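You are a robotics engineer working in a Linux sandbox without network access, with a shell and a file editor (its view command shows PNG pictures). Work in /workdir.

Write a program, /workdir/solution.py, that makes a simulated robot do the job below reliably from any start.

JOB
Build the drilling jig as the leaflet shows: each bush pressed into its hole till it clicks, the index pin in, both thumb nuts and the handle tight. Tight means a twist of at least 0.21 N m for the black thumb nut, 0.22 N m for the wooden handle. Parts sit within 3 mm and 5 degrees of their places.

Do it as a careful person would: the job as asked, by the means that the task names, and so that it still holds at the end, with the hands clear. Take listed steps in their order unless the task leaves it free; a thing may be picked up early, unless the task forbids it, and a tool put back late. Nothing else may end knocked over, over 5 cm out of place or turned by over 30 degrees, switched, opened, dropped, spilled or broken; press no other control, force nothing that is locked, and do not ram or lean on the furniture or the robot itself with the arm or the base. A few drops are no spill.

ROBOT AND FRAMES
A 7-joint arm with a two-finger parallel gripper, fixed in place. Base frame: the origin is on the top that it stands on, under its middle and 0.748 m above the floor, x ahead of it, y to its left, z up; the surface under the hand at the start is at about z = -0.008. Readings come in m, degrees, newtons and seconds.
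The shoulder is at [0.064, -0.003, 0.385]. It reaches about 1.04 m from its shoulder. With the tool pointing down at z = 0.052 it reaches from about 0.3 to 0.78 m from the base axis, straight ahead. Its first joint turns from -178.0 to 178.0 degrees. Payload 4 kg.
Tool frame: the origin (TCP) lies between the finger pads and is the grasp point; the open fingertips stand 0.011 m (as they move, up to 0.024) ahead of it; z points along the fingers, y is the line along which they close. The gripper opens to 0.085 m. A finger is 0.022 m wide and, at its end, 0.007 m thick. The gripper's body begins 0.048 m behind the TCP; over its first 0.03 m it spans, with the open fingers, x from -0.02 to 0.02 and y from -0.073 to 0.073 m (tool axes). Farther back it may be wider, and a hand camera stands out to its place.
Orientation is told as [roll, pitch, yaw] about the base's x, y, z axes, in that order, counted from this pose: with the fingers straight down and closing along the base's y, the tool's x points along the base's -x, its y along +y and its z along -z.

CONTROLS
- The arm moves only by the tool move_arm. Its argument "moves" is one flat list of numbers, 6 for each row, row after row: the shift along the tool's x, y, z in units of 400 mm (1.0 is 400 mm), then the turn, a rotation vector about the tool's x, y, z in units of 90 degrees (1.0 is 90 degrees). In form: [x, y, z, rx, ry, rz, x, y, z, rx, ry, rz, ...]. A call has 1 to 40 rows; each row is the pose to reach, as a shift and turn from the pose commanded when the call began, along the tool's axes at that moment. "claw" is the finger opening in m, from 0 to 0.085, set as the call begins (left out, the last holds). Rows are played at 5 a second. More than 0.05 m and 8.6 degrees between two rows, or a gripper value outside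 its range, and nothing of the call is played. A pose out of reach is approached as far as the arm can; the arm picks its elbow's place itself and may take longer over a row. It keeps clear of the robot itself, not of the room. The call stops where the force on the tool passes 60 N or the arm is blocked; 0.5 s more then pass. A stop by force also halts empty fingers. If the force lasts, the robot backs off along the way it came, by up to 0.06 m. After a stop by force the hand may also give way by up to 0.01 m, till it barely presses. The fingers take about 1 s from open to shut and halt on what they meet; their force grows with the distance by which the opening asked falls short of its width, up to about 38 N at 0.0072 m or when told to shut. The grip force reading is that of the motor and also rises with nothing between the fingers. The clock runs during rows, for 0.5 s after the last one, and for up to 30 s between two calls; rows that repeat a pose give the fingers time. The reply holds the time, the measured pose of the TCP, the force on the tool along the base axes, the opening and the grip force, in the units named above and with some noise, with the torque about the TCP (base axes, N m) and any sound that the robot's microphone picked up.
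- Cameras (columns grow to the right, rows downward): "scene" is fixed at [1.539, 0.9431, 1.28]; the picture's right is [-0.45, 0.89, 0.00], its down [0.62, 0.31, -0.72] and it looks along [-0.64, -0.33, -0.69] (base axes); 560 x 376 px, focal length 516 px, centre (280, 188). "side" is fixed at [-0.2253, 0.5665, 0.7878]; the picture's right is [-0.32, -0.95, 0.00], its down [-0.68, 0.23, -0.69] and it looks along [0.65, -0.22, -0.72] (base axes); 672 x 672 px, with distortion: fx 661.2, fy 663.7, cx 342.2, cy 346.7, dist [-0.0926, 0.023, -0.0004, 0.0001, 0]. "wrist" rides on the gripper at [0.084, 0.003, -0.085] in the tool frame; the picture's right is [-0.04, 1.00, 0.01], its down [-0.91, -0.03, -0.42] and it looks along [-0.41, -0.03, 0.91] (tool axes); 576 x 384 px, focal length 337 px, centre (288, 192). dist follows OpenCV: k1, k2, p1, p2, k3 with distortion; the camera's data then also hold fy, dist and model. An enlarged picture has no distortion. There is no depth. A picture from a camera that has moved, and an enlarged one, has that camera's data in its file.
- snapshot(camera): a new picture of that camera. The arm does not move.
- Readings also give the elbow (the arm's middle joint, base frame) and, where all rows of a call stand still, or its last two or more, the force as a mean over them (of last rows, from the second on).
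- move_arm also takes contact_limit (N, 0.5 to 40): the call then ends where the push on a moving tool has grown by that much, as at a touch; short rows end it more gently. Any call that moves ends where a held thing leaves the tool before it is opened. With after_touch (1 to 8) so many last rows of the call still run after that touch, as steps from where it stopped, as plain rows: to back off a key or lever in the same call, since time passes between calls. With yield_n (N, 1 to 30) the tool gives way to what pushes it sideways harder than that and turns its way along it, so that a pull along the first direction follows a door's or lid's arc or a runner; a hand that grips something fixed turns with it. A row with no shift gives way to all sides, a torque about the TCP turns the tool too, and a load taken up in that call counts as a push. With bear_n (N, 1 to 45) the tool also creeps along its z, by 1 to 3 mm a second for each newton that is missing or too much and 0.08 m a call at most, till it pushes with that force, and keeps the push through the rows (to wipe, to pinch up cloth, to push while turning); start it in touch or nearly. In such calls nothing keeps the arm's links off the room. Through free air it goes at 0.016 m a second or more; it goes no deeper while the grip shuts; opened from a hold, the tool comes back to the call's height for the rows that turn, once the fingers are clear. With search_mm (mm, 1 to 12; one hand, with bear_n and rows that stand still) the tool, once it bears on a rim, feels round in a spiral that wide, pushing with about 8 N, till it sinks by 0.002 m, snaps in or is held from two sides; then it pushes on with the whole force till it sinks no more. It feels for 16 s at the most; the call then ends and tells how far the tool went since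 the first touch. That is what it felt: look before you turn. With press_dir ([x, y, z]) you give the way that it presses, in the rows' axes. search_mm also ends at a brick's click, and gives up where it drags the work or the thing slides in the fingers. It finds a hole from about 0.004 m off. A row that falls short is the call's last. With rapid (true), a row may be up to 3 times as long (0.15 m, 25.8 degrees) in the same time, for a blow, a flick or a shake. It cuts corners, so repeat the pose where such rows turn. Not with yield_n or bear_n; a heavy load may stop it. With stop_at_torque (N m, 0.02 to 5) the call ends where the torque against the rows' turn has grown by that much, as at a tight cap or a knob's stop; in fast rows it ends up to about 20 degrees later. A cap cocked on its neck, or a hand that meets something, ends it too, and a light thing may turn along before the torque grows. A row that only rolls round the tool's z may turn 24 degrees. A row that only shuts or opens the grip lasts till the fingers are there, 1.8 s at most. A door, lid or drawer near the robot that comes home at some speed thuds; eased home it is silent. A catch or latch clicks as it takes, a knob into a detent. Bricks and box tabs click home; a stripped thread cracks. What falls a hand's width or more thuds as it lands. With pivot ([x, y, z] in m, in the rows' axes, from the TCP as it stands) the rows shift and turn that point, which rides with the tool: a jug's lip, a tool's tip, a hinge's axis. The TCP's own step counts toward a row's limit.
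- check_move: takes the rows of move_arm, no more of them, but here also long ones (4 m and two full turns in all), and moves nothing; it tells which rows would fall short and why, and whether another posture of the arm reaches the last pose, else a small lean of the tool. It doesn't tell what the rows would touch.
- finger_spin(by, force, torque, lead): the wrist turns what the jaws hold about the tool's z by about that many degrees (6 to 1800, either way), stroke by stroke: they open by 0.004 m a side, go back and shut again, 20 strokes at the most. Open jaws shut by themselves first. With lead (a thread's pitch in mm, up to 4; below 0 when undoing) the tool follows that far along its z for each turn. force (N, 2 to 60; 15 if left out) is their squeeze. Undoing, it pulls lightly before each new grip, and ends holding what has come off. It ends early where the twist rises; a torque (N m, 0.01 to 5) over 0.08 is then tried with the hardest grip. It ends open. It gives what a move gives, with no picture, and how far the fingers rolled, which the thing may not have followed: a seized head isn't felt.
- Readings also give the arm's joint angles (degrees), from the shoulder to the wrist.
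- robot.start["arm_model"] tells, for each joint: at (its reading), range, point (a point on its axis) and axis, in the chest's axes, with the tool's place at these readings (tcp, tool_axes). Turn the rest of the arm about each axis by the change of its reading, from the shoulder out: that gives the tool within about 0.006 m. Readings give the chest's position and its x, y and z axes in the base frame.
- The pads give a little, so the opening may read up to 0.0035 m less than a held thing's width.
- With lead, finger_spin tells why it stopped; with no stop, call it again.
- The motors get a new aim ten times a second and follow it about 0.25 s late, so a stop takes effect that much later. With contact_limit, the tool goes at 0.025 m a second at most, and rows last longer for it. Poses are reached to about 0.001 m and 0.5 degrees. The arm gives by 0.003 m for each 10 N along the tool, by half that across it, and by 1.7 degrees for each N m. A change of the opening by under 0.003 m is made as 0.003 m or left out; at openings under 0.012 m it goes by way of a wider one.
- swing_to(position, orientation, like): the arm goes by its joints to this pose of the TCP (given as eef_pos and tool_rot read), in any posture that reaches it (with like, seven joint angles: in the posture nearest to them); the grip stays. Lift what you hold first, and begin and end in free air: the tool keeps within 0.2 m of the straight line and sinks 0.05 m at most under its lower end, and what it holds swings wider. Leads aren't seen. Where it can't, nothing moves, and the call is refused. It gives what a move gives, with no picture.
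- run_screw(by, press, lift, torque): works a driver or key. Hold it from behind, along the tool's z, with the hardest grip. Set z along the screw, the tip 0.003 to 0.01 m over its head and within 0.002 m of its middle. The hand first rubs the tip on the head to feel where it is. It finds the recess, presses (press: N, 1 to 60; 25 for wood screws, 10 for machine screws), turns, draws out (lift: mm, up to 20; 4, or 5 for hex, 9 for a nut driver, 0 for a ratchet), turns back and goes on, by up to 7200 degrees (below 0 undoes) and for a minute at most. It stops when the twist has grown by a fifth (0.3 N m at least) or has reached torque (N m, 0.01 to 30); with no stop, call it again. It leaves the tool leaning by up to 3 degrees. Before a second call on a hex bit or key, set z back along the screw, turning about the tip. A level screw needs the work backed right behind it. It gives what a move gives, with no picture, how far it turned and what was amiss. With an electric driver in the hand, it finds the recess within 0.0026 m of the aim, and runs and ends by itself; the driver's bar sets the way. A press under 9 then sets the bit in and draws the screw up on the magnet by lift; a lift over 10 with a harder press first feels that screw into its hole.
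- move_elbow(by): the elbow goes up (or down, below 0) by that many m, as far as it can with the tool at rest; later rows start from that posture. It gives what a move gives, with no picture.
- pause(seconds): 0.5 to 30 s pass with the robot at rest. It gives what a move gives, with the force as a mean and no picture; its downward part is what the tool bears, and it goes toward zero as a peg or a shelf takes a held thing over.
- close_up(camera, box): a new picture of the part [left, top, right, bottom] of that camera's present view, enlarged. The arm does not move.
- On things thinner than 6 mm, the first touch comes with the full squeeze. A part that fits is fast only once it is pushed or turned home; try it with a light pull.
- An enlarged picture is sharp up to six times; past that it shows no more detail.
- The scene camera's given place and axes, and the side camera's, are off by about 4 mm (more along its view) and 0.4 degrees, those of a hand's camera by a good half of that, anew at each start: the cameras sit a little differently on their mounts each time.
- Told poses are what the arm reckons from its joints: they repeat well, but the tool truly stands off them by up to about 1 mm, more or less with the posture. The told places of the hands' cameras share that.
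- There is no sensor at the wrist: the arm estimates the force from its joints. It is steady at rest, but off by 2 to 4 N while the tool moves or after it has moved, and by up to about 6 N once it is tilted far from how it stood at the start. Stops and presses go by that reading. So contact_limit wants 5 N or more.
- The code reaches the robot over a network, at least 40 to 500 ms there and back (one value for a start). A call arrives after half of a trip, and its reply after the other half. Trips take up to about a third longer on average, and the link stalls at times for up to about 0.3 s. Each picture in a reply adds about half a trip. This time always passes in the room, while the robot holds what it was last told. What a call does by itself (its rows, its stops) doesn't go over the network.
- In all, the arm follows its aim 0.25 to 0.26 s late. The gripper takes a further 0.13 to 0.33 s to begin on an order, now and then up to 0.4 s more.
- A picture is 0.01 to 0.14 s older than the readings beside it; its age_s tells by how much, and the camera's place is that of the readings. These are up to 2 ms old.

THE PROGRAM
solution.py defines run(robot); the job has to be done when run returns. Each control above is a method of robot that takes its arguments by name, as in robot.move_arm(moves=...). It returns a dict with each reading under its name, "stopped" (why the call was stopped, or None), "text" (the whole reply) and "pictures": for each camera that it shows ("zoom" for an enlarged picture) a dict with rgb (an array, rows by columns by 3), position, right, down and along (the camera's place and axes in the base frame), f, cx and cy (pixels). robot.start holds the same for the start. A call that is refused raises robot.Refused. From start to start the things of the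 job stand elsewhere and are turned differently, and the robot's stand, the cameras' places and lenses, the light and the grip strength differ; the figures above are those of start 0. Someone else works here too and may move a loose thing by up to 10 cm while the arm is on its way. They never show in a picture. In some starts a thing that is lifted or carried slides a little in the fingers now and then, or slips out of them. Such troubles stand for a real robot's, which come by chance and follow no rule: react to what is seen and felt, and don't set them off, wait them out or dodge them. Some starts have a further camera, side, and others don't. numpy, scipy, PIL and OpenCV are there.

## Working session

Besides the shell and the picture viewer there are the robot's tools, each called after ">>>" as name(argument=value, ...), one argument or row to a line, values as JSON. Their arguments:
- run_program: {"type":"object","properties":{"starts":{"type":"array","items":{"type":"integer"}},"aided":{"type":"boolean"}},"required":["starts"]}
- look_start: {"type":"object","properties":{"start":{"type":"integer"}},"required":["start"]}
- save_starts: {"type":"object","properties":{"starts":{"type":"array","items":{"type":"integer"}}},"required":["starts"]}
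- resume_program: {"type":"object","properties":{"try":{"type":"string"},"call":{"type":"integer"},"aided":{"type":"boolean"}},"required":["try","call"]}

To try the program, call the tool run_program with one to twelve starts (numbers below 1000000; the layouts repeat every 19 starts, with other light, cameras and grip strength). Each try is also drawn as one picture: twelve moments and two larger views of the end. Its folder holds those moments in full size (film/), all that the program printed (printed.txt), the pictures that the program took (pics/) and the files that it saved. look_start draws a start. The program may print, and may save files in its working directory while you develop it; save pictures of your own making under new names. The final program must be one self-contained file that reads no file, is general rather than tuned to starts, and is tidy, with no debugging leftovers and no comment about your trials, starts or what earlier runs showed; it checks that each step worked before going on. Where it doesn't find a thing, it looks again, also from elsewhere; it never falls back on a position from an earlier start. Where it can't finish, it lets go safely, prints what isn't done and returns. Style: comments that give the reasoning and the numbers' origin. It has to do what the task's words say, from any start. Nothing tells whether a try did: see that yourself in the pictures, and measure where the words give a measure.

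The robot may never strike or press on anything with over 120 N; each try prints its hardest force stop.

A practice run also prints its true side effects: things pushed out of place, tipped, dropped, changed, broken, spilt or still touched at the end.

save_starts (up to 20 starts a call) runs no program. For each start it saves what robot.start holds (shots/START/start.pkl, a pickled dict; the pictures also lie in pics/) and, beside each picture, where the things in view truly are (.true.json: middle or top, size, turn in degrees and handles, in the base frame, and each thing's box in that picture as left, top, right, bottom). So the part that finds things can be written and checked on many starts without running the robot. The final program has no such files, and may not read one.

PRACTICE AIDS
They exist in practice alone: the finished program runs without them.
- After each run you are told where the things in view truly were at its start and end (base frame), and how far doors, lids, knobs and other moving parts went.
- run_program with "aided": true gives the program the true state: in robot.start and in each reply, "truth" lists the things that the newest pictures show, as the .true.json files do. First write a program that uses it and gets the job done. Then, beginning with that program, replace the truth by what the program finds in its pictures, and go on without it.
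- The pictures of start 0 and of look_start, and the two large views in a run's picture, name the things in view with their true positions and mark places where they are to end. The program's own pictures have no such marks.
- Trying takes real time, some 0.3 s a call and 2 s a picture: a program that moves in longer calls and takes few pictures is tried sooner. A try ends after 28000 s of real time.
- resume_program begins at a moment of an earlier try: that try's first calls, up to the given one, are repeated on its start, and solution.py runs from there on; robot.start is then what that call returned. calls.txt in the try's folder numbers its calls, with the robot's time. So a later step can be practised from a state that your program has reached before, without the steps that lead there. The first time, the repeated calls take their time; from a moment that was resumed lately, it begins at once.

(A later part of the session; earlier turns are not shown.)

```bash
cd /workdir && cat src/35_grips.py src/40_vision.py
```

```text
THREAD, PITCH = 7.5 * MM, 1.25 * MM  # a nut that is just put on has six turns of M8 to go


@dataclass(eq=False)
class Seat:
    """The place of a part in the jig. Poses and heights are in the plate's frame."""
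    kind: Kind
    name: str
    T: np.ndarray
    filled: bool = False  # a part has been put there
    fast: bool = False  # it has clicked, or taken the torque
    done: bool = False  # and it was felt at its height

    def __post_init__(self):
        self.in_hole, self.screwed = self.kind in (GOLD, SILVER, PIN), self.kind in (NUT, HANDLE)
        self.mouth = PLATE_TOP if self.in_hole else STUD_TOP  # where the part begins to go in
        self.sure_depth = (3 if self.kind is NUT else 7) * MM  # a nut meets the thread at 4.5 mm
        self.floor = np.clip(self.T[2, 3], PLATE_TOP, PLATE_TOP + FENCE.shape.height)  # beside it


def seats_for(hole_kinds):
    """All seats in the order of the leaflet's steps, with the heights of their undersides."""
    def seat(kind, where, at, height):
        return Seat(kind, f"the {kind.name} {where}", pose(np.r_[at, height] * MM))

    outer = {"on the left stud": STUDS[0], "on the right stud": STUDS[2]}
    return [*(seat(kind, f"in hole {k + 1}", at, 8) for kind in (GOLD, SILVER, PIN)
              for k, at in enumerate(HOLES) if hole_kinds[k] is kind),
            seat(FENCE, "on the studs", STUDS[1], 24),
            *(seat(SPACER, where, at, 42) for where, at in outer.items()),
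            *(seat(NUT, where, at, 50) for where, at in outer.items()),
            seat(HANDLE, "on the middle stud", STUDS[1], 42)]


def jig_shape(seats):
    """The plate with its studs and the parts put on it. Those on studs have play."""
    members = [(PLATE.shape, pose())] + [(STUD, pose(np.r_[at, 24] * MM)) for at in STUDS]
    covers = []
    for seat in seats:
        if seat.in_hole and seat.done:
            members.append((seat.kind.shape, seat.T))
        elif seat.filled:
            covers += placed(seat.kind.shape.solids, seat.T)
    return Assembly(members, covers)


# ---------------------------------------------------------------------------
# Grips. A hold is the pose of a part in the tool's frame.
# ---------------------------------------------------------------------------

TIP_GAP = 1.5 * MM  # kept under the fingertips: the tool stands up to 1 mm off its reading


def pinches(centre, depth, width, headings, leans):
    """Tool poses that pinch level across centre, and their leans.

    The tool leans about the line of the pinch, by each of leans (degrees) toward each of
    the headings. The pads' lowest corners are depth below the centre, and the centre is in
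    the middle of what the pads cover at its height.
    """
    towards, lean = (a.ravel() for a in np.meshgrid(headings, np.multiply(leans, DEG)))
    R = turn(UP, towards) @ turn(EY, -lean) @ TOOL_DOWN
    ahead, lean = heading(towards) * np.copysign(1, lean)[:, None], np.abs(lean) + 1e-6
    back = depth * np.tan(lean)
    front = np.minimum((depth + 0.1 * MM) / np.tan(lean), 2 * PAD_HALF_WIDTH / np.cos(lean) - back)
    tip = (centre + ahead * (PAD_HALF_WIDTH * np.cos(lean) - (front - back) / 2)[:, None]
           + UP * (PAD_HALF_WIDTH * np.sin(lean) - depth)[:, None])
    return pose(tip - R[..., 2] * fingertip(width), R), lean


def holds_of(kind, T, endwise, aside):
    """The holds in which a part at rest can be taken: by its band, or else by its two ends."""
    centre = middle(kind, T) if endwise else apply(T, UP * kind.grip_at)
    line, width = (T[:3, 2], kind.shape.height) if endwise else (T[:3, 1], kind.grip_width)
    centre = centre + np.cross(line, UP) * aside
    tools, _ = pinches(centre, min(kind.grip_depth, centre[2] - underside(kind, T) - TIP_GAP),
                       width, bearing(line) + np.array([-90, 90]) * DEG, range(-60, 61, 5))
    return inverse(tools) @ T, width


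def lean_of(T):
    return np.pi - tilt_of(T)


def kept_above(tools, opening, floor):
    """The tool poses, raised as far as it takes to keep the fingers off a floor."""
    return shifted(tools, UP * (floor + TIP_GAP - tip_height(tools, opening)).clip(0)[..., None])


def descents(tools, *heights):
    """Ways that lead straight down through these heights above the tool poses."""
    return np.stack([shifted(tools, UP * np.expand_dims(height, -1)) for height in heights], -3)


# ---------------------------------------------------------------------------
# Seeing. Things are found and measured by their edges, which hold in any light; colour
# only tells apart the kinds of one shape.
# ---------------------------------------------------------------------------

DIRECTIONS = 12  # edges are sorted into so many directions


def sample(image, uv):
    """The image at pixel positions uv, interpolated."""
    flat = uv.reshape(len(uv), -1, 2).astype(np.float32)
    values = cv2.remap(image, flat, None, cv2.INTER_LINEAR, borderMode=cv2.BORDER_REPLICATE)
    return values.reshape(uv.shape[:-1] + image.shape[2:])


class Picture:
    """A picture without distortion. T is the camera's pose (right, down, along)."""

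    def __init__(self, rgb, T, f, centre):
        self.rgb, self.T, self.f, self.centre = rgb.astype(np.float32), T, f, np.array(centre)
        self.size = np.array(rgb.shape[1::-1])
        self.covered = np.zeros(rgb.shape[:2], np.uint8)  # where the hand is in the way
        self._maps, self._windows = None, {}
        fine = self.rgb - cv2.GaussianBlur(self.rgb, (0, 0), 1.5)
        self.grain = max(0.5, float(np.median(norm(fine))))

    @property
    def eye(self):
        return origin(self.T)

    def depth(self, points):
        return np.maximum((points - self.eye) @ z_axis(self.T), 1e-3)

    def pixel_size(self, point):
        return self.depth(point) / self.f

    def project(self, points):
        across = (points - self.eye) @ self.T[:3, :2]
        return self.centre + self.f * across / self.depth(points)[..., None]

    def on_level(self, uv, z):
        ray = (uv - self.centre) / self.f @ self.T[:3, :2].T + z_axis(self.T)
        return self.eye + ray * ((z - self.eye[2]) / np.minimum(ray[..., 2], -1e-3))[..., None]

    def pixels(self, uv):
        """Row and column indices for uv, and which of them are in plain view."""
        whole = np.rint(uv).astype(int)
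        inside = whole.clip(2, self.size - 3)
        index = inside[..., 1], inside[..., 0]
        return index, (inside == whole).all(-1) & (self.covered[index] == 0)

    def shows(self, points):
        return self.pixels(self.project(points))[1]

    def cover_hand(self, T, opening):
        for side in (-1, 1):
            self.fill(self.covered, apply(T, finger_corners(opening) * [1, side, 1]))
        balls = hand_balls(opening)
        for centre, radius in zip(ball_centres(T, balls), balls[:, 3]):
            if 10 * MM < radius < self.depth(centre) - 10 * MM:
                rim = heading(circle(12)) @ turn_onto(UP, unit(self.eye - centre)).T
                self.fill(self.covered, centre + rim * radius * 1.1)

    def fill(self, mask, points):
        """Marks in mask what the hull of the points covers."""
        a, b = np.triu_indices(len(points))
        points = np.linspace(points[a], points[b], 8).reshape(-1, 3)
        points = points[self.depth(points) > 0.02]
        if len(points):
            hull = cv2.convexHull(np.rint(self.project(points)).astype(np.int32))
            cv2.fillConvexPoly(mask, hull, 1)

    def reduced(self, point, pixel_size):
        """This picture with pixels of about that size at the point."""
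        k = max(1, int(round(pixel_size / self.pixel_size(point))))
        w, h = self.size // k

        def shrink(image):
            return cv2.resize(image[:h * k, :w * k], (w, h), interpolation=cv2.INTER_AREA)

        small = Picture(shrink(self.rgb), self.T, self.f / k, (self.centre + 0.5) / k - 0.5)
        small.covered = shrink(self.covered)
        return small

    def from_above(self, level, pixel_size):
        """This picture as if taken straight down, with pixels of that size on the level."""
        height = self.eye[2] - level
        corners = self.on_level(self.size * [(0, 0), (0, 1), (1, 0), (1, 1)], level) - self.eye
        low, high = np.sort(corners.clip(-1.4 * height, 1.4 * height), 0)[[0, -1]]
        x, y = np.meshgrid(np.arange(low[0], high[0], pixel_size),
                           np.arange(high[1], low[1], -pixel_size))
        ground = self.eye + np.stack([x, y, np.full_like(x, -height)], -1)
        source = self.reduced(self.on_level(self.size / 2, level), pixel_size * 0.7)
        top = Picture(sample(source.rgb, source.project(ground)), pose(self.eye, turn(EX, np.pi)),
                      height / pixel_size, np.array([-low[0], high[1]]) / pixel_size)
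        top.covered, top.grain = np.uint8(~self.shows(ground)), source.grain
        return top

    def normals(self, points, tangents):
        along = unit(self.project(points + tangents * 0.1 * MM) - self.project(points))
        return along[..., ::-1] * [1, -1]

    def edge_maps(self):
        """For each direction a map that is near 1 on and beside the edges that run so.

        An edge is a slope that is much steeper than the slope round it, which leaves out
        soft shadows and the gleam on round metal.
        """
        if self._maps is None:
            patch = grid(range(-5, 6), range(-5, 6), [0]).reshape(11, 11, 3)
            slopes = []
            for angle in circle(DIRECTIONS) / 2:
                across, along = patch @ heading(angle), patch @ heading(angle + np.pi / 2)
                fine, wide = (across * np.exp(-(across / width) ** 2 / 2 - along ** 2 / 8)
                              for width in (0.8, 2.2))
                fine, wide = (cv2.filter2D(self.rgb, -1, k / (k * across).sum()) for k in (fine, wide))
                slopes.append(np.minimum(norm(fine), 2 * norm(fine - wide)))
            steepest = cv2.dilate(np.max(slopes, 0), np.ones((3, 3), np.uint8)) + 1e-3
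            self._maps = np.stack([np.minimum(1, 3.5 * cv2.GaussianBlur(
                self.clarity(slope) * (slope / steepest) ** 8, (0, 0), 1.5)) for slope in slopes])
        return self._maps

    def clarity(self, slope):
        """How far a slope stands out from the grain, from 0 to 1."""
        return slope ** 3 / (slope ** 3 + (0.6 + 0.55 * self.grain) ** 3)

    def directions(self, points, tangents):
        angles = bearing(self.normals(points, tangents))
        return np.rint(angles / np.pi * DIRECTIONS).astype(int) % DIRECTIONS

    def best_offset(self, points, tangents, offsets):
        """Of these offsets in space, the one that lays the most of these edges on seen ones."""
        index, seen = self.pixels(self.project(points + offsets[:, None]))
        gain = (self.edge_maps()[(self.directions(points, tangents), *index)] - 0.3) * seen
        return gain.sum(1).max(), offsets[gain.sum(1).argmax()]

    def best_shift(self, points, tangents, span):
        """Likewise for every other shift in the picture within span pixels, which is quicker."""
        if span not in self._windows:
            gain = (self.edge_maps() - 0.3) * (self.covered == 0)
            self._windows[span] = np.lib.stride_tricks.sliding_window_view(
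                np.pad(gain, ((0,), (span,), (span,))), (2 * span + 1,) * 2, (1, 2))[..., ::2, ::2]
        index = self.directions(points, tangents), *self.pixels(self.project(points))[0]
        evidence = np.tensordot(self.lengths(points, tangents), self._windows[span][index], 1)
        _, most, _, at = cv2.minMaxLoc(evidence)
        return most, 2 * np.array(at) - span

    def lengths(self, points, tangents):
        """How much of each piece of edge is left after foreshortening."""
        return norm(np.cross(tangents, unit(points - self.eye))).astype(np.float32)

    def nearest_edges(self, points, tangents, reach):
        """The edge next to each point, sought across it: its place, normal and weight."""
        uv, normals = self.project(points), self.normals(points, tangents)
        reach = max(2.0, reach / self.pixel_size(points.mean(0)))
        steps = np.arange(-np.ceil(reach) - 6, np.ceil(reach) + 6.1, 0.5)
        strips = (uv[:, None, None] + normals[:, None, None] * steps[:, None, None]
                  + (normals[:, ::-1] * [1, -1])[:, None, None] * np.arange(-2.5, 3)[:, None])
        profiles = sample(self.rgb, strips).mean(2)
        fine, wide = (2 * ndimage.gaussian_filter1d(profiles, width, 1, order=1, mode="nearest")
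                      for width in (1.6, 4.4))
        slope = np.minimum(1.3 * norm(fine), 2 * norm(fine - wide))
        crest = (slope >= np.roll(slope, 1, 1)) & (slope > np.roll(slope, -1, 1))
        clarity = self.clarity(slope)
        merit = (crest * clarity * slope ** 0.5 * np.exp(-(steps / reach) ** 2)
                 * (np.abs(steps) <= reach))
        rows, best = np.arange(len(uv)), merit.argmax(1).clip(1, len(steps) - 2)
        a, b, c = (slope[rows, best + k] for k in (-1, 0, 1))
        offset = steps[best] + 0.25 * ((c - a) / np.maximum(2 * b - a - c, 1e-6)).clip(-1, 1)
        weight = clarity[rows, best] * (merit[rows, best] > 0)
        return uv + normals * offset[:, None], normals, weight


def seen_edges(picture, shape, T, screens):
    """The shape's edges, in its own frame, that the picture should show with it at T."""
    points, tangents = shape.edges(apply(inverse(T), picture.eye))
    there = apply(T, points)
    shows = picture.shows(there) & ~behind(screens, there, picture.eye)
    return points[shows], tangents[shows]


def share_in_view(picture, shape, T, screens):
    facing = shape.edges(apply(inverse(T), picture.eye))[0]
    return len(seen_edges(picture, shape, T, screens)[0]) / max(len(facing), 30)


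def fit(picture, shape, place, spreads, reaches, screens=()):
    """Finds the numbers x for which the shape, at the pose place(x), lies on its edges.

    spreads are the expected sizes of x. Each round seeks the edges within the next of
    reaches. Returns x and the share of the edges in view that were found where they belong.
    """
    spreads = np.array(spreads)
    x = np.zeros(len(spreads))
    for reach in reaches:
        points, tangents = seen_edges(picture, shape, place(x), screens)
        if len(points) < 8:
            return x, 0.0
        there, along = moved_edges(place(x), points, tangents)
        uv, normals, clarity = picture.nearest_edges(there, along, reach)
        slack = max(0.5, reach / 4 / picture.pixel_size(there.mean(0)))

        def misses(x):
            return ((picture.project(apply(place(x), points)) - uv) * normals).sum(1) / slack

        for _ in range(5):  # Gauss-Newton steps that give little weight to stray edges
            miss = misses(x)
            slopes = np.stack([misses(x + step) - miss for step in np.diag(spreads) / 100], 1) * 100
            weighted = slopes.T * clarity / (1 + miss ** 2) / 4
            x = x - spreads * np.linalg.solve(weighted @ slopes + np.eye(len(x)),
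                                              weighted @ miss + x / spreads)
    return x, float(np.mean(clarity * (np.abs(misses(x)) < 2)))


def slid(T, x, about):
    """T shifted by x[:3] and turned by x[3] about the vertical through a point."""
    return pose(about + x[:3], turn(UP, x[3])) @ pose(-about) @ T


def refine(picture, shape, T, reach, screens=(), rise=0.3 * MM):
    """The pose near T at which a thing at rest fits the picture, and how well it fits."""
    def place(x):
        return slid(T, x, apply(T, UP * shape.height / 2))

    x, share = fit(picture, shape, place, [reach, reach, rise, reach / shape.radius],
                   np.geomspace(reach, 0.8 * MM, 4), screens)
    return place(x), share


def track(picture, shape, T, span, screens, rise):
    """As refine, for a thing that may be as far as span from T."""
    centre, steps = apply(T, UP * shape.height / 2), np.linspace(-span, span, 17)
    coarse = picture.reduced(centre, span / 12)
    edges, guesses = seen_edges(picture, shape, T, screens), []
    for angle in np.linspace(-1, 1, 7) * min(span / shape.radius, 10 * DEG):
        turned = slid(T, np.r_[0, 0, 0, angle], centre)
        evidence, offset = coarse.best_offset(*moved_edges(turned, *edges), grid(steps, steps, [0]))
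        guesses.append((evidence, shifted(turned, offset)))
    return refine(picture, shape, best_of(guesses), max(span / 4, 1.6 * MM), screens, rise)


def track_in_hand(picture, tool, kind, T):
    """Likewise for a held part at T in the tool's frame. It can slide and swivel on the pads.

    Seen along its axis a part hardly shows a swivel, so one is believed only where it fits
    clearly better than none.
    """
    pivot = tool @ pose(apply(T, UP * kind.grip_at))
    steps = np.arange(-7.5, 7.6, 0.5) * MM
    coarse = picture.reduced(origin(pivot), 0.3 * MM)

    def guess(swivel):
        turned = pivot @ pose(axes=turn(EY, swivel)) @ inverse(pivot) @ tool @ T
        edges = moved_edges(turned, *seen_edges(picture, kind.shape, turned, ()))
        evidence, offset = coarse.best_offset(*edges, grid(steps, [0], steps) @ axes_of(tool).T)
        return evidence, shifted(turned, offset)

    def fitted(start, swivel, margin):
        def place(x):
            return pivot @ small_pose(x) @ inverse(pivot) @ start

        spreads = np.r_[np.array([1, 0.3, 1]) * MM, np.array([0.1, swivel, 0.1]) * DEG]
        x, share = fit(picture, kind.shape, place, spreads, np.geomspace(1.3, 0.5, 4) * MM)
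        return share - margin, (inverse(tool) @ place(x), share)

    swivels = np.linspace(-1, 1, 21) * (10 if kind is FENCE else 30) * DEG
    return best_of([fitted(tool @ T, 0.2, 0), fitted(guess(0)[1], 0.2, 0.05),
                    fitted(best_of(map(guess, swivels)), 2, 0.16)])


def camera_error(picture, tool):
    """How the hand camera truly sits against its told pose, from where it sees the fingers.

    The task gives that error as a good half of 4 mm (more along the view) and 0.4 degrees.
    """
    fingers, across = open_fingers(), np.arange(-6, 6.1, 0.6) * MM
    offsets = grid(across, across, across[::2] * 1.7) @ axes_of(picture.T).T
    offset = picture.best_offset(*moved_edges(tool, fingers.points, fingers.tangents), offsets)[1]
    rough = inverse(picture.T) @ shifted(picture.T, -offset)

    def place(x):
        return picture.T @ inverse(picture.T @ rough @ small_pose(x)) @ tool

    x, share = fit(picture, fingers, place, [2 * MM] * 3 + [0.15 * DEG] * 3, [0.8 * MM] * 3)
    return rough @ small_pose(x), share


def colours_of(picture, kind, T):
    """The colour names that suit the thing at T. Ratios of channels outlast the lighting."""
    if isinstance(kind.shape, Turned):
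        centre = apply(T, UP * kind.grip_at)
        across = turn_onto(UP, unit(picture.eye - centre))
        points = centre + heading(circle(24)) @ across.T * kind.grip_width * 0.3
    else:
        points = apply(T, np.linspace(-EX, EX, 40) * kind.shape.radius + UP * kind.shape.height / 2)
    points = points[picture.shows(points)]
    if not len(points):
        return {""}
    r, g, b = sample(picture.rgb, picture.project(points)).T + 1
    white = np.percentile(picture.rgb[::4, ::4, 1], 90)
    g_r, b_g, b_r, light = np.median([g / r, b / g, b / r, g / white], 1)
    tests = {"red": g_r < 0.58, "gold": g_r > 0.6 and b_g < 0.66 and b_r < 0.65,
             "wood": 0.6 < g_r < 1 and 0.45 < b_g < 0.88 and b_r < 0.8,
             "grey": b_r > 0.75 and light > 0.4, "black": b_r > 0.75 and light < 0.65}
    return {name for name, holds in tests.items() if holds} | {""}


def straight_edges(picture):
    """The longest straight edges in the picture, as pairs of pixel positions."""
    detector = cv2.createLineSegmentDetector(quant=1.0)
    found = [detector.detect(picture.rgb[..., k].astype(np.uint8))[0] for k in (0, 2)]
    ends = np.concatenate([np.zeros((0, 2, 2))]
                          + [f.reshape(-1, 2, 2) for f in found if f is not None])
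    ends = ends[picture.pixels(ends.mean(1))[1]]
    return ends[np.argsort(-norm(ends[:, 0] - ends[:, 1]))[:70]]


def find_flat(picture, kind, shape, level, screens):
    """Seeks a flat thing: each straight edge is tried as one of its long sides.

    Returns its pose, the share of its edges that show, and the share that is in view.
    """
    guesses, lines = [], straight_edges(picture)
    for (rest, start, end), ends in itertools.product(kind.shape.sides, [*lines, *lines[:, ::-1]]):
        a, b = picture.on_level(ends, level + start[2])
        length, seen_length = norm(end - start), norm(b - a)
        if not 0.25 * length < seen_length < length + 20 * MM or norm(a - SHOULDER) > 1.3:
            continue
        T = pose((a + b) / 2, turn(UP, bearing(b - a))) @ pose(-(start + end) / 2) @ rest
        points, tangents = moved_edges(T, *kind.shape.edges(apply(inverse(T), picture.eye)))
        play = abs(length - seen_length) / 2 + 4 * MM
        slides = np.arange(-play, play, 4 * MM)[:, None] * unit(b - a)
        evidence, slide = picture.best_offset(points[::2], tangents[::2], slides)
        guesses.append((evidence, shifted(T, slide)))
    results = [(None, 0.0, 0.0)]
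    for evidence, T in sorted(guesses, key=lambda guess: -guess[0])[:6]:
        if evidence > 5 and kind.colour in colours_of(picture, kind, T):
            T, share = refine(picture, shape, T, 6 * MM, screens, rise=4 * MM)
            results.append((T, share, share_in_view(picture, shape, T, screens)))
    return max(results, key=lambda result: (result[1] - 0.4) * result[2])


def find_spots(picture, level, known):
    """Places where something small stands out from its ground, and how much, plainest first.

    A wide median filter keeps long edges and soft shadows but wipes out small things.
    """
    pixel = 1.4 * MM
    top = picture.from_above(level + 9 * MM, pixel)
    ground = cv2.medianBlur(top.rgb.astype(np.uint8), int(0.04 / pixel) * 2 + 1)
    taken = cv2.dilate(top.covered, np.ones((11, 11), np.uint8))
    for solid in known:
        top.fill(taken, Solid(solid.T, np.array(solid.half) + 3 * MM).corners())
    contrast = np.minimum(norm(cv2.GaussianBlur(top.rgb, (0, 0), 0.8) - ground), 60)
    edges = top.edge_maps().max(0)
    salience = np.sqrt(cv2.GaussianBlur(contrast * (1 - taken), (0, 0), 6 * MM / pixel)
                       * cv2.GaussianBlur(edges * (1 - taken), (0, 0), 9 * MM / pixel))
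    peaks = (salience == ndimage.maximum_filter(salience, int(0.03 / pixel))) & (salience > 1)
    rows, columns = np.nonzero(peaks & (taken == 0))
    spots = top.on_level(np.stack([columns, rows], -1), level + 9 * MM) - UP * 9 * MM
    return sorted(zip(spots, salience[rows, columns]), key=lambda spot: -spot[1])


def identify(picture, spot, kinds, screens):
    """Which turned part rests near spot, and how: (kind, pose, share of its edges found)."""
    picture = picture.reduced(spot, 0.27 * MM)

    def guess(kind, tilt, yaw):
        T = at_rest(kind, tilt, yaw, spot)
        edges = moved_edges(T, *kind.shape.edges(apply(inverse(T), picture.eye)))
        span = 8 * MM + max(kind.shape.radius, kind.shape.height / 3)
        evidence, shift = picture.best_shift(*edges, int(span / picture.pixel_size(spot)))
        centre = middle(kind, T)
        moved = picture.on_level(picture.project(centre) + shift, centre[2])
        return evidence, kind, shifted(T, moved - centre)

    guesses = []
    for kind in kinds:
        for tilt, _ in kind.rests:
            yaws = circle(1 if np.sin(tilt) < 0.5 else 72 if kind is HANDLE else 40)
            ring = [guess(kind, tilt, yaw) for yaw in yaws]
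            evidence = np.array([g[0] for g in ring])
            peaks = evidence == ndimage.maximum_filter1d(evidence, 3, mode="wrap")
            guesses += itertools.compress(ring, peaks)
    guesses.sort(key=lambda g: -g[0])
    suiting = (g for g in guesses[:70] if g[1].colour in colours_of(picture, *g[1:]))
    results = [(0.0, (None, None, 0.0))]
    for _, kind, T in itertools.islice(suiting, 8):
        T, share = refine(picture, kind.shape, T, 1.6 * MM, screens)
        edges = moved_edges(T, *seen_edges(picture, kind.shape, T, screens))
        if (share_in_view(picture, kind.shape, T, screens) > 0.6
                and kind.colour in colours_of(picture, kind, T)):
            results.append(((share - 0.4) * picture.lengths(*edges).sum(), (kind, T, share)))
    return best_of(results)
```

```bash
cd /workdir && cat src/50_arm.py src/60_bench.py
```

```text
# ---------------------------------------------------------------------------
# The robot's controls.
# ---------------------------------------------------------------------------

ROW_TIME = 0.2
TOUCH = 6.0  # N; the force reading is off by up to 4 N while the arm moves
CREEP = 0.008  # m/s; a stop comes 0.25 s late, which then adds about 4 N


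@dataclass(eq=False)
class Thing:
    kind: Kind
    T: np.ndarray


class Refusal(Setback):
    """The robot would not take a call."""


def picture_of(data, error=np.eye(4), tint=1.0):
    axes = Rotation.from_matrix(np.c_[data["right"], data["down"], data["along"]]).as_matrix()
    return Picture(np.minimum(data["rgb"] / tint, 255), pose(data["position"], axes) @ error,
                   data["f"], (data["cx"] - 0.5, data["cy"] - 0.5))


class Arm:
    """The controls in terms of poses, the latest readings, and what the fingers hold."""

    def __init__(self, robot):
        self.robot = robot
        self.load = None  # the held Thing, with its pose in the tool's frame
        self.sounds = ""
        self.call("pause", seconds=0.5)
        self.lens = picture_of(robot.snapshot(camera="wrist")["pictures"]["wrist"])
        self.told_mount = inverse(self.T) @ self.lens.T
        self.camera_error, self.tint = np.eye(4), np.ones(3)  # until they are measured

    def call(self, control, **arguments):
        try:
            reply = getattr(self.robot, control)(**arguments)
        except self.robot.Refused as refusal:
            raise Refusal(f"{control} was refused: {refusal}") from refusal
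        turned = Rotation.from_euler("xyz", reply["tool_rot"], degrees=True).as_matrix()
        self.T = pose(reply["eef_pos"], turned @ TOOL_DOWN)
        self.q = np.array(reply["joint angles"]) * DEG
        self.width, self.stopped = reply["gripper_width"], reply["stopped"] or ""
        self.force = np.array(reply["contact_force"])
        self.sounds += str(reply.get("heard", ""))
        if self.load and ("left the tool" in self.stopped or self.width < 3 * MM):
            name, self.load = self.load.kind.name, None
            raise Setback(f"the {name} slipped out of the fingers")
        return reply

    def move(self, T, speed=0.12, limit=None):
        """Goes straight to T, or until the push has grown by limit. Tells if it got there."""
        step = inverse(self.T) @ T
        twist = Rotation.from_matrix(axes_of(step)).as_rotvec()
        count = int(min(39, max(norm(origin(step)) / speed / ROW_TIME, norm(twist) / (6 * DEG)))) + 1
        rows = np.linspace(0, np.r_[origin(step) / 0.4, twist / (90 * DEG)], count + 1)[1:]
        options = {"contact_limit": limit} if limit else {}
        self.call("move_arm", moves=rows.ravel().tolist(), **options)
        return not self.stopped

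    def shift(self, by, speed=0.12, limit=None):
        return self.move(shifted(self.T, by), speed, limit)

    def settle(self, T):
        """Goes to T and takes out the millimetre or so that a single move leaves."""
        for _ in range(4):
            self.move(T, 0.06)
            left = inverse(self.T) @ T
            if norm(origin(left)) < 0.25 * MM and np.abs(axes_of(left) - np.eye(3)).max() < 0.2 * DEG:
                return
        if norm(origin(left)) > 2 * MM:
            raise Setback("the arm did not get to its place")

    def set_opening(self, opening):
        if abs(opening - self.width) > 1 * MM:
            self.call("move_arm", moves=[0.0] * 6, claw=float(opening))

    def swing(self, goal, stride):
        """A straight joint move, in parts short enough that swing_to adds no detour."""
        count = int(np.abs(goal - self.q).max() / stride) + 1
        for q in np.linspace(self.q, goal, count + 1)[1:]:
            T = forward(q)[0]
            angles = Rotation.from_matrix(axes_of(T) @ TOOL_DOWN).as_euler("xyz", degrees=True)
            self.call("swing_to", position=origin(T).tolist(), orientation=angles.tolist(),
                      like=(q / DEG).tolist())
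            if self.stopped:
                raise Setback(f"the arm was stopped on its way: {self.stopped}")

    def balls(self):
        """The hand and its load as they are now."""
        balls = hand_balls(self.width)
        return np.vstack([balls, load_balls(self.load.kind, self.load.T)]) if self.load else balls

    def picture(self, point=None, radius=1.0):
        """An enlarged picture of what is within radius of the point, or of the whole view."""
        size = self.lens.size
        centre = half = size / 2
        if point is not None:
            self.lens.T = self.T @ self.told_mount @ self.camera_error
            half = size * np.clip(radius / self.lens.pixel_size(point) / size[1], 1 / 12, 1 / 2)
            centre = self.lens.project(point).clip(half, size - half)
        box = np.rint(np.r_[centre - half, centre + half]).astype(int).tolist()
        data = self.robot.close_up(camera="wrist", box=box)["pictures"]["zoom"]
        picture = picture_of(data, self.camera_error, self.tint)
        self.T = picture.T @ inverse(self.told_mount @ self.camera_error)  # the newest reading
        picture.cover_hand(self.T, self.width)
        return picture


def solid_points(solid):
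    """Points on a solid, 12 mm apart at the most."""
    x, y, z = (np.linspace(-h, h, int(h / (6 * MM)) + 2) for h in solid.half)
    plan = heading(circle(12))[:, :2] * x[-1] if solid.is_round else itertools.product(x, y)
    return apply(solid.T, [(*p, height) for p in plan for height in z])


def load_balls(kind, T):
    """A part at pose T, as balls of no size."""
    points = np.concatenate([solid_points(solid) for solid in placed(kind.shape.solids, T)])
    return np.pad(points, ((0, 0), (0, 1)))


# ---------------------------------------------------------------------------
# The bench: what lies where, and the looking that keeps that up to date.
# ---------------------------------------------------------------------------

TALLEST_THING = 0.28  # the leaflet, with the table's height in doubt
CAMERA_DOWN = np.array([EY, EX, -UP]).T
# A thing is looked at 8 degrees above the picture's middle, clear of the fingertips.
GAZE = pose(axes=turn(EX, 8 * DEG))
# Shares of a thing's edges: a true find shows 0.8 and more of them, a chance one under 0.7.
FOUND, STILL_THERE = 0.76, 0.6


class Missing(Exception):
    """A thing was not found in a search of the whole table."""


class Bench:
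    def __init__(self, arm):
        self.arm, self.rng = arm, np.random.default_rng(0)
        self.table, self.table_felt = 0.0, False  # the robot stands on it, about
        self.things = []
        self.ground = []  # places where something has stood, so that there is table there
        self.jig = jig_shape([])
        # Before the hand travels on, it rises to this height by the way that it came down.
        self.free_height, self.way_up = TALLEST_THING + 0.1, UP

    def all(self, kind):
        return [thing for thing in self.things if thing.kind is kind]

    def the(self, kind):
        """A thing of that kind, first one that lies on another. It is sought if none is known."""
        self.search([kind])
        if not self.all(kind):
            raise Missing(f"no {kind.name} is to be seen")
        return max(self.all(kind), key=lambda thing: underside(kind, thing.T) > self.table + 0.01)

    def add(self, kind, T):
        self.things.append(Thing(kind, T))
        self.ground.append(origin(T))
        return self.things[-1]

    def forget(self, thing):
        self.things = [other for other in self.things if other is not thing]

    def shape(self, kind):
        return self.jig if kind is PLATE else kind.shape

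    def solids(self, without=None, kinds=FLAT_KINDS + TURNED_KINDS):
        return [solid for thing in self.things if thing is not without and thing.kind in kinds
                for solid in placed(self.shape(thing.kind).solids, thing.T)]

    def screens(self, without=None):
        """All that can stand in the camera's way, apart from the hand."""
        load = self.arm.load
        held = placed(load.kind.shape.solids, self.arm.T @ load.T) if load else []
        return STAND + self.solids(without) + held

    def room(self, floor=0.0):
        return Room(self.table + (floor if self.all(LEAFLET) else TALLEST_THING), self.solids())

    # -- Getting about --

    def rise(self):
        left = self.free_height - self.arm.T[2, 3]
        if left > 3 * MM:
            self.arm.shift(self.way_up / self.way_up[2] * left, 0.06)

    def travel(self, q):
        """Goes to a posture. With the floor raised so, it also clears parts not yet seen."""
        self.rise()
        self.free_height = -np.inf
        for refusals in range(4):
            stops = self.room(floor=20 * MM).route(self.arm.q, q, self.arm.balls(), self.rng, refusals)
            if stops is None:
                break
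            with suppress(Refusal):
                for stop in stops:
                    self.arm.swing(stop, (60 - 12 * refusals) * DEG)
                self.free_height = self.arm.T[2, 3]
                return
        raise Setback("there is no clear way for the arm")

    def go(self, ways, opening, dislike=0.0):
        """Travels to the beginning of the best of the ways, and returns its index.

        Along the way the fingers are that far open.
        """
        q, cost = self.room().rate(ways, hand_balls(opening), self.arm.q)
        best = np.argmin(cost + dislike)
        if np.isinf((cost + dislike)[best]):
            raise Setback("the arm cannot get there")
        self.rise()
        if not self.arm.load and opening < self.arm.width:
            self.arm.set_opening(opening)
        self.travel(q[best])
        self.way_up = origin(ways[best, 0] - ways[best, -1]) if ways.shape[1] > 1 else UP
        if not self.arm.load:
            self.arm.set_opening(opening)
        return best

    def view(self, point, distance, slants, headings=circle(12), of=None):
        """Aims the camera at a point from one of the slants (degrees), the earlier the better.

        A little chance in the choice lets a second look come from elsewhere.
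        """
        towards, rank, farther = grid(headings, range(len(slants)), (0, 0.3)).T
        R = turn(UP, towards) @ turn(EY, -np.take(slants, rank.astype(int)) * DEG) @ CAMERA_DOWN
        eyes = point - R[..., 2] * distance * (1 + farther[:, None])
        patch, solids = point + heading(circle(8)) * 15 * MM, STAND + self.solids(of)
        hidden = behind(solids, patch, eyes[:, None]).mean(1)
        tools = pose(eyes, R) @ inverse(self.arm.told_mount @ GAZE)
        self.go(tools[:, None], FULL_OPENING,
                0.3 * rank + 5 * (hidden + farther) + 0.3 * self.rng.random(len(tools)))

    # -- Finding things --

    def search(self, kinds, rounds=(1, 2, 3)):
        """Looks over the table, near the hand first, until all of these kinds are known.

        Each round looks from between the last one's views and heeds fainter spots. From
        round 1 on it looks on top of things too, and from round 2 on it doubts the parts it knows.
        """
        focus = np.r_[origin(self.arm.T)[:2], self.table]
        foot = np.r_[SHOULDER[:2], self.table]
        for round_ in rounds:
            # Three rings of views 0.3 m apart cover all that the arm can reach.
            points = [foot + heading(bearing(focus - foot) + angle + round_ * 2.4 / count) * radius
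                      for radius, count in ((0.24, 5), (0.5, 10), (0.77, 14))
                      for angle in circle(count)]
            points = [p for p in points if not self.table_felt
                      or norm(p - self.ground).min() < 0.4 + 0.05 * round_]
            for point in [focus] + sorted(points, key=lambda p: norm(p - focus)):
                missing = [kind for kind in kinds if len(self.all(kind)) < kinds.count(kind)]
                if not missing:
                    return
                with suppress(Setback):
                    if missing[0] in TURNED_KINDS:
                        self.view(point, 0.42, (20, 30, 10, -15))
                        self.take_stock(round_)
                    else:
                        self.view(point, 0.56, (10, 0, 20))
                        self.note_flats(self.arm.picture())

    def take_stock(self, round_=0):
        """Notes the things in the present view, as thoroughly as that round of a search does."""
        picture = self.arm.picture()
        self.note_flats(picture)
        if not self.table_felt:
            return
        flats = STAND + self.solids(kinds=FLAT_KINDS)
        table = Solid(pose(np.r_[SHOULDER[:2], self.table]), (1.02, 1.02, 0), True)  # within reach
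        boards = [solid for solid in flats if not solid.is_round and solid.top() < 0.12]
        for ground in [table] + boards * (round_ > 0):
            known = [solid for solid in (flats if round_ > 1 else self.screens())
                     if solid.top() > ground.top() + 1 * MM]
            spots = [spot for spot, salience in find_spots(picture, ground.top(), known)
                     if salience > 3 - 0.4 * round_ and ground.distance(spot) < 1 * MM]
            for spot in spots[:16]:
                if round_ > 1 or self.room().solid_gap(spot + UP[None] * 7 * MM, 0) > 4 * MM:
                    self.note_part(spot)

    def note_flats(self, picture):
        """Checks the known flat things against the picture, and seeks the others in it."""
        for kind in FLAT_KINDS:
            shape, known = self.shape(kind), next(iter(self.all(kind)), None)
            if known and share_in_view(picture, shape, known.T, self.screens(known)) < 0.55:
                continue
            if known:
                with suppress(Setback):
                    self.check(known, picture, 10 * MM)
                    continue
            T, share, in_view = find_flat(picture, kind, shape, self.table, self.screens())
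            if share > FOUND + 0.05 and in_view > 0.6 and self.has_room(kind, T):
                self.add(kind, T)
            elif known and kind is LEAFLET:
                self.things.append(known)  # it hardly shows edge on, and is too tall to forget

    def has_room(self, kind, T):
        """Whether a flat thing could be at T without going through another."""
        room = Room(self.table, self.solids(kinds=FLAT_KINDS))
        return kind is LEAFLET or room.solid_gap(load_balls(kind, T)[:, :3], 0) > -6 * MM

    def note_part(self, spot):
        """Looks closely at a spot, and notes the turned part that lies there, if any."""
        picture = self.arm.picture(spot + UP * 12 * MM, 50 * MM)
        for plate in self.all(PLATE):  # so that nothing built in is taken for a loose part
            for solid in placed(self.jig.solids, plate.T):
                if solid.is_round and solid.top() > plate.T[2, 3] + PLATE_TOP + 1 * MM:
                    picture.fill(picture.covered, solid_points(solid))
        kind, T, share = identify(picture, spot, TURNED_KINDS, self.screens(self.part_at(spot)))
        if share < FOUND:
            return None
        self.forget(self.part_at(middle(kind, T)))
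        return self.add(kind, T)

    def part_at(self, point):
        return next((thing for thing in self.things if thing.kind in TURNED_KINDS
                     and norm((middle(thing.kind, thing.T) - point)[:2]) < 15 * MM), None)

    def check(self, thing, picture, span=6 * MM):
        """Measures a thing anew in the picture, or forgets it if it is no longer there."""
        rise = 0.3 if thing.kind in TURNED_KINDS else 1 if self.table_felt else 5
        thing.T, share = track(picture, self.shape(thing.kind), thing.T, span, self.screens(thing),
                               rise * MM)
        if share < STILL_THERE:
            self.forget(thing)
            raise Setback(f"the {thing.kind.name} is not where it was")

    def inspect(self, thing):
        """Takes a close look at a loose part and at what is round it."""
        centre = middle(thing.kind, thing.T)
        if thing.kind in FLAT_KINDS:
            self.view(centre, 0.3, (15, 25, 5, 35), of=thing)
            self.check(thing, self.arm.picture(), 10 * MM)
            found = thing
        else:
            try:
                self.view(centre, 0.22, (30, 20, 40, 10, -15, 50, -30), of=thing)
            finally:
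                self.forget(thing)
            found = self.note_part(np.r_[centre[:2], underside(thing.kind, thing.T)])
        self.take_stock()
        if found not in self.all(thing.kind):
            raise Setback(f"the {thing.kind.name} is not where it was")
        return found

    # -- Measuring --

    def calibrate(self):
        """Measures how the hand camera truly sits."""
        arm = self.arm
        self.rise()
        arm.set_opening(FULL_OPENING)
        picture = arm.picture()
        picture.covered[:] = 0
        error, share = camera_error(picture, arm.T)
        if share < 0.85:
            self.view(origin(arm.T) * [1, 1, 0], 0.56, (10, 0, 20))  # for another background
            raise Setback("the camera does not see the fingers clearly")
        arm.camera_error = arm.camera_error @ error

    def hover(self, point, height, opening=0.0):
        """Brings the fingertips over a point of the jig, upright if the arm reaches so far."""
        tools, leans = pinches(point, 0, opening, circle(12), (0, 8, 16, 25))
        self.go(descents(tools, height, 3 * MM), opening, 8 * leans)

    def feel_table(self):
        """Measures the table's height with a touch on the plate."""
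        self.hover(apply(self.inspect(self.the(PLATE)).T, UP * PLATE_TOP), 30 * MM)
        if self.arm.shift(-UP * 55 * MM, CREEP, TOUCH):
            raise Setback("the plate was not felt where it was seen")
        self.table, self.table_felt = tip_height(self.arm.T, 0) - PLATE_TOP, True
        for thing in self.things:
            thing.T[2, 3] += self.table - underside(thing.kind, thing.T)

    def read_leaflet(self):
        """The kind of part for each hole, from the colours in the "from above" drawing."""
        leaflet = self.the(LEAFLET)
        facing = bearing(leaflet.T[:, 1]) + np.linspace(-0.9, 0.9, 7)
        self.view(apply(leaflet.T @ PAGE, (0.04, 0.1, 0)), 0.42, (35, 25, 15, 5), facing, leaflet)
        self.check(leaflet, self.arm.picture(), 20 * MM)
        # A head is drawn 9.5 mm wide; a ring at 3.4 mm misses both its rim and its bore.
        dots = np.pad(DRAWING_AT + np.multiply(HOLES, DRAWING_SCALE), ((0, 0), (0, 1)))
        rings = apply(leaflet.T @ PAGE, (dots[:, None] + heading(circle(16)) * 3.4) * MM)
        picture = self.arm.picture(rings.mean((0, 1)), 65 * MM)
        paper = np.percentile(picture.rgb, 85, (0, 1))
        r, g, b = (np.median(sample(picture.rgb, picture.project(rings)), 1) / paper).T
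        kinds = list(np.where(g / r < 0.62, PIN, np.where(b / r < 0.72, GOLD, SILVER)))
        if not picture.shows(rings).all() or kinds.count(PIN) != 1:
            raise Setback("the leaflet could not be read")
        self.arm.tint = self.arm.tint * paper / paper[1]  # white paper shows the light's colour
        return kinds
```

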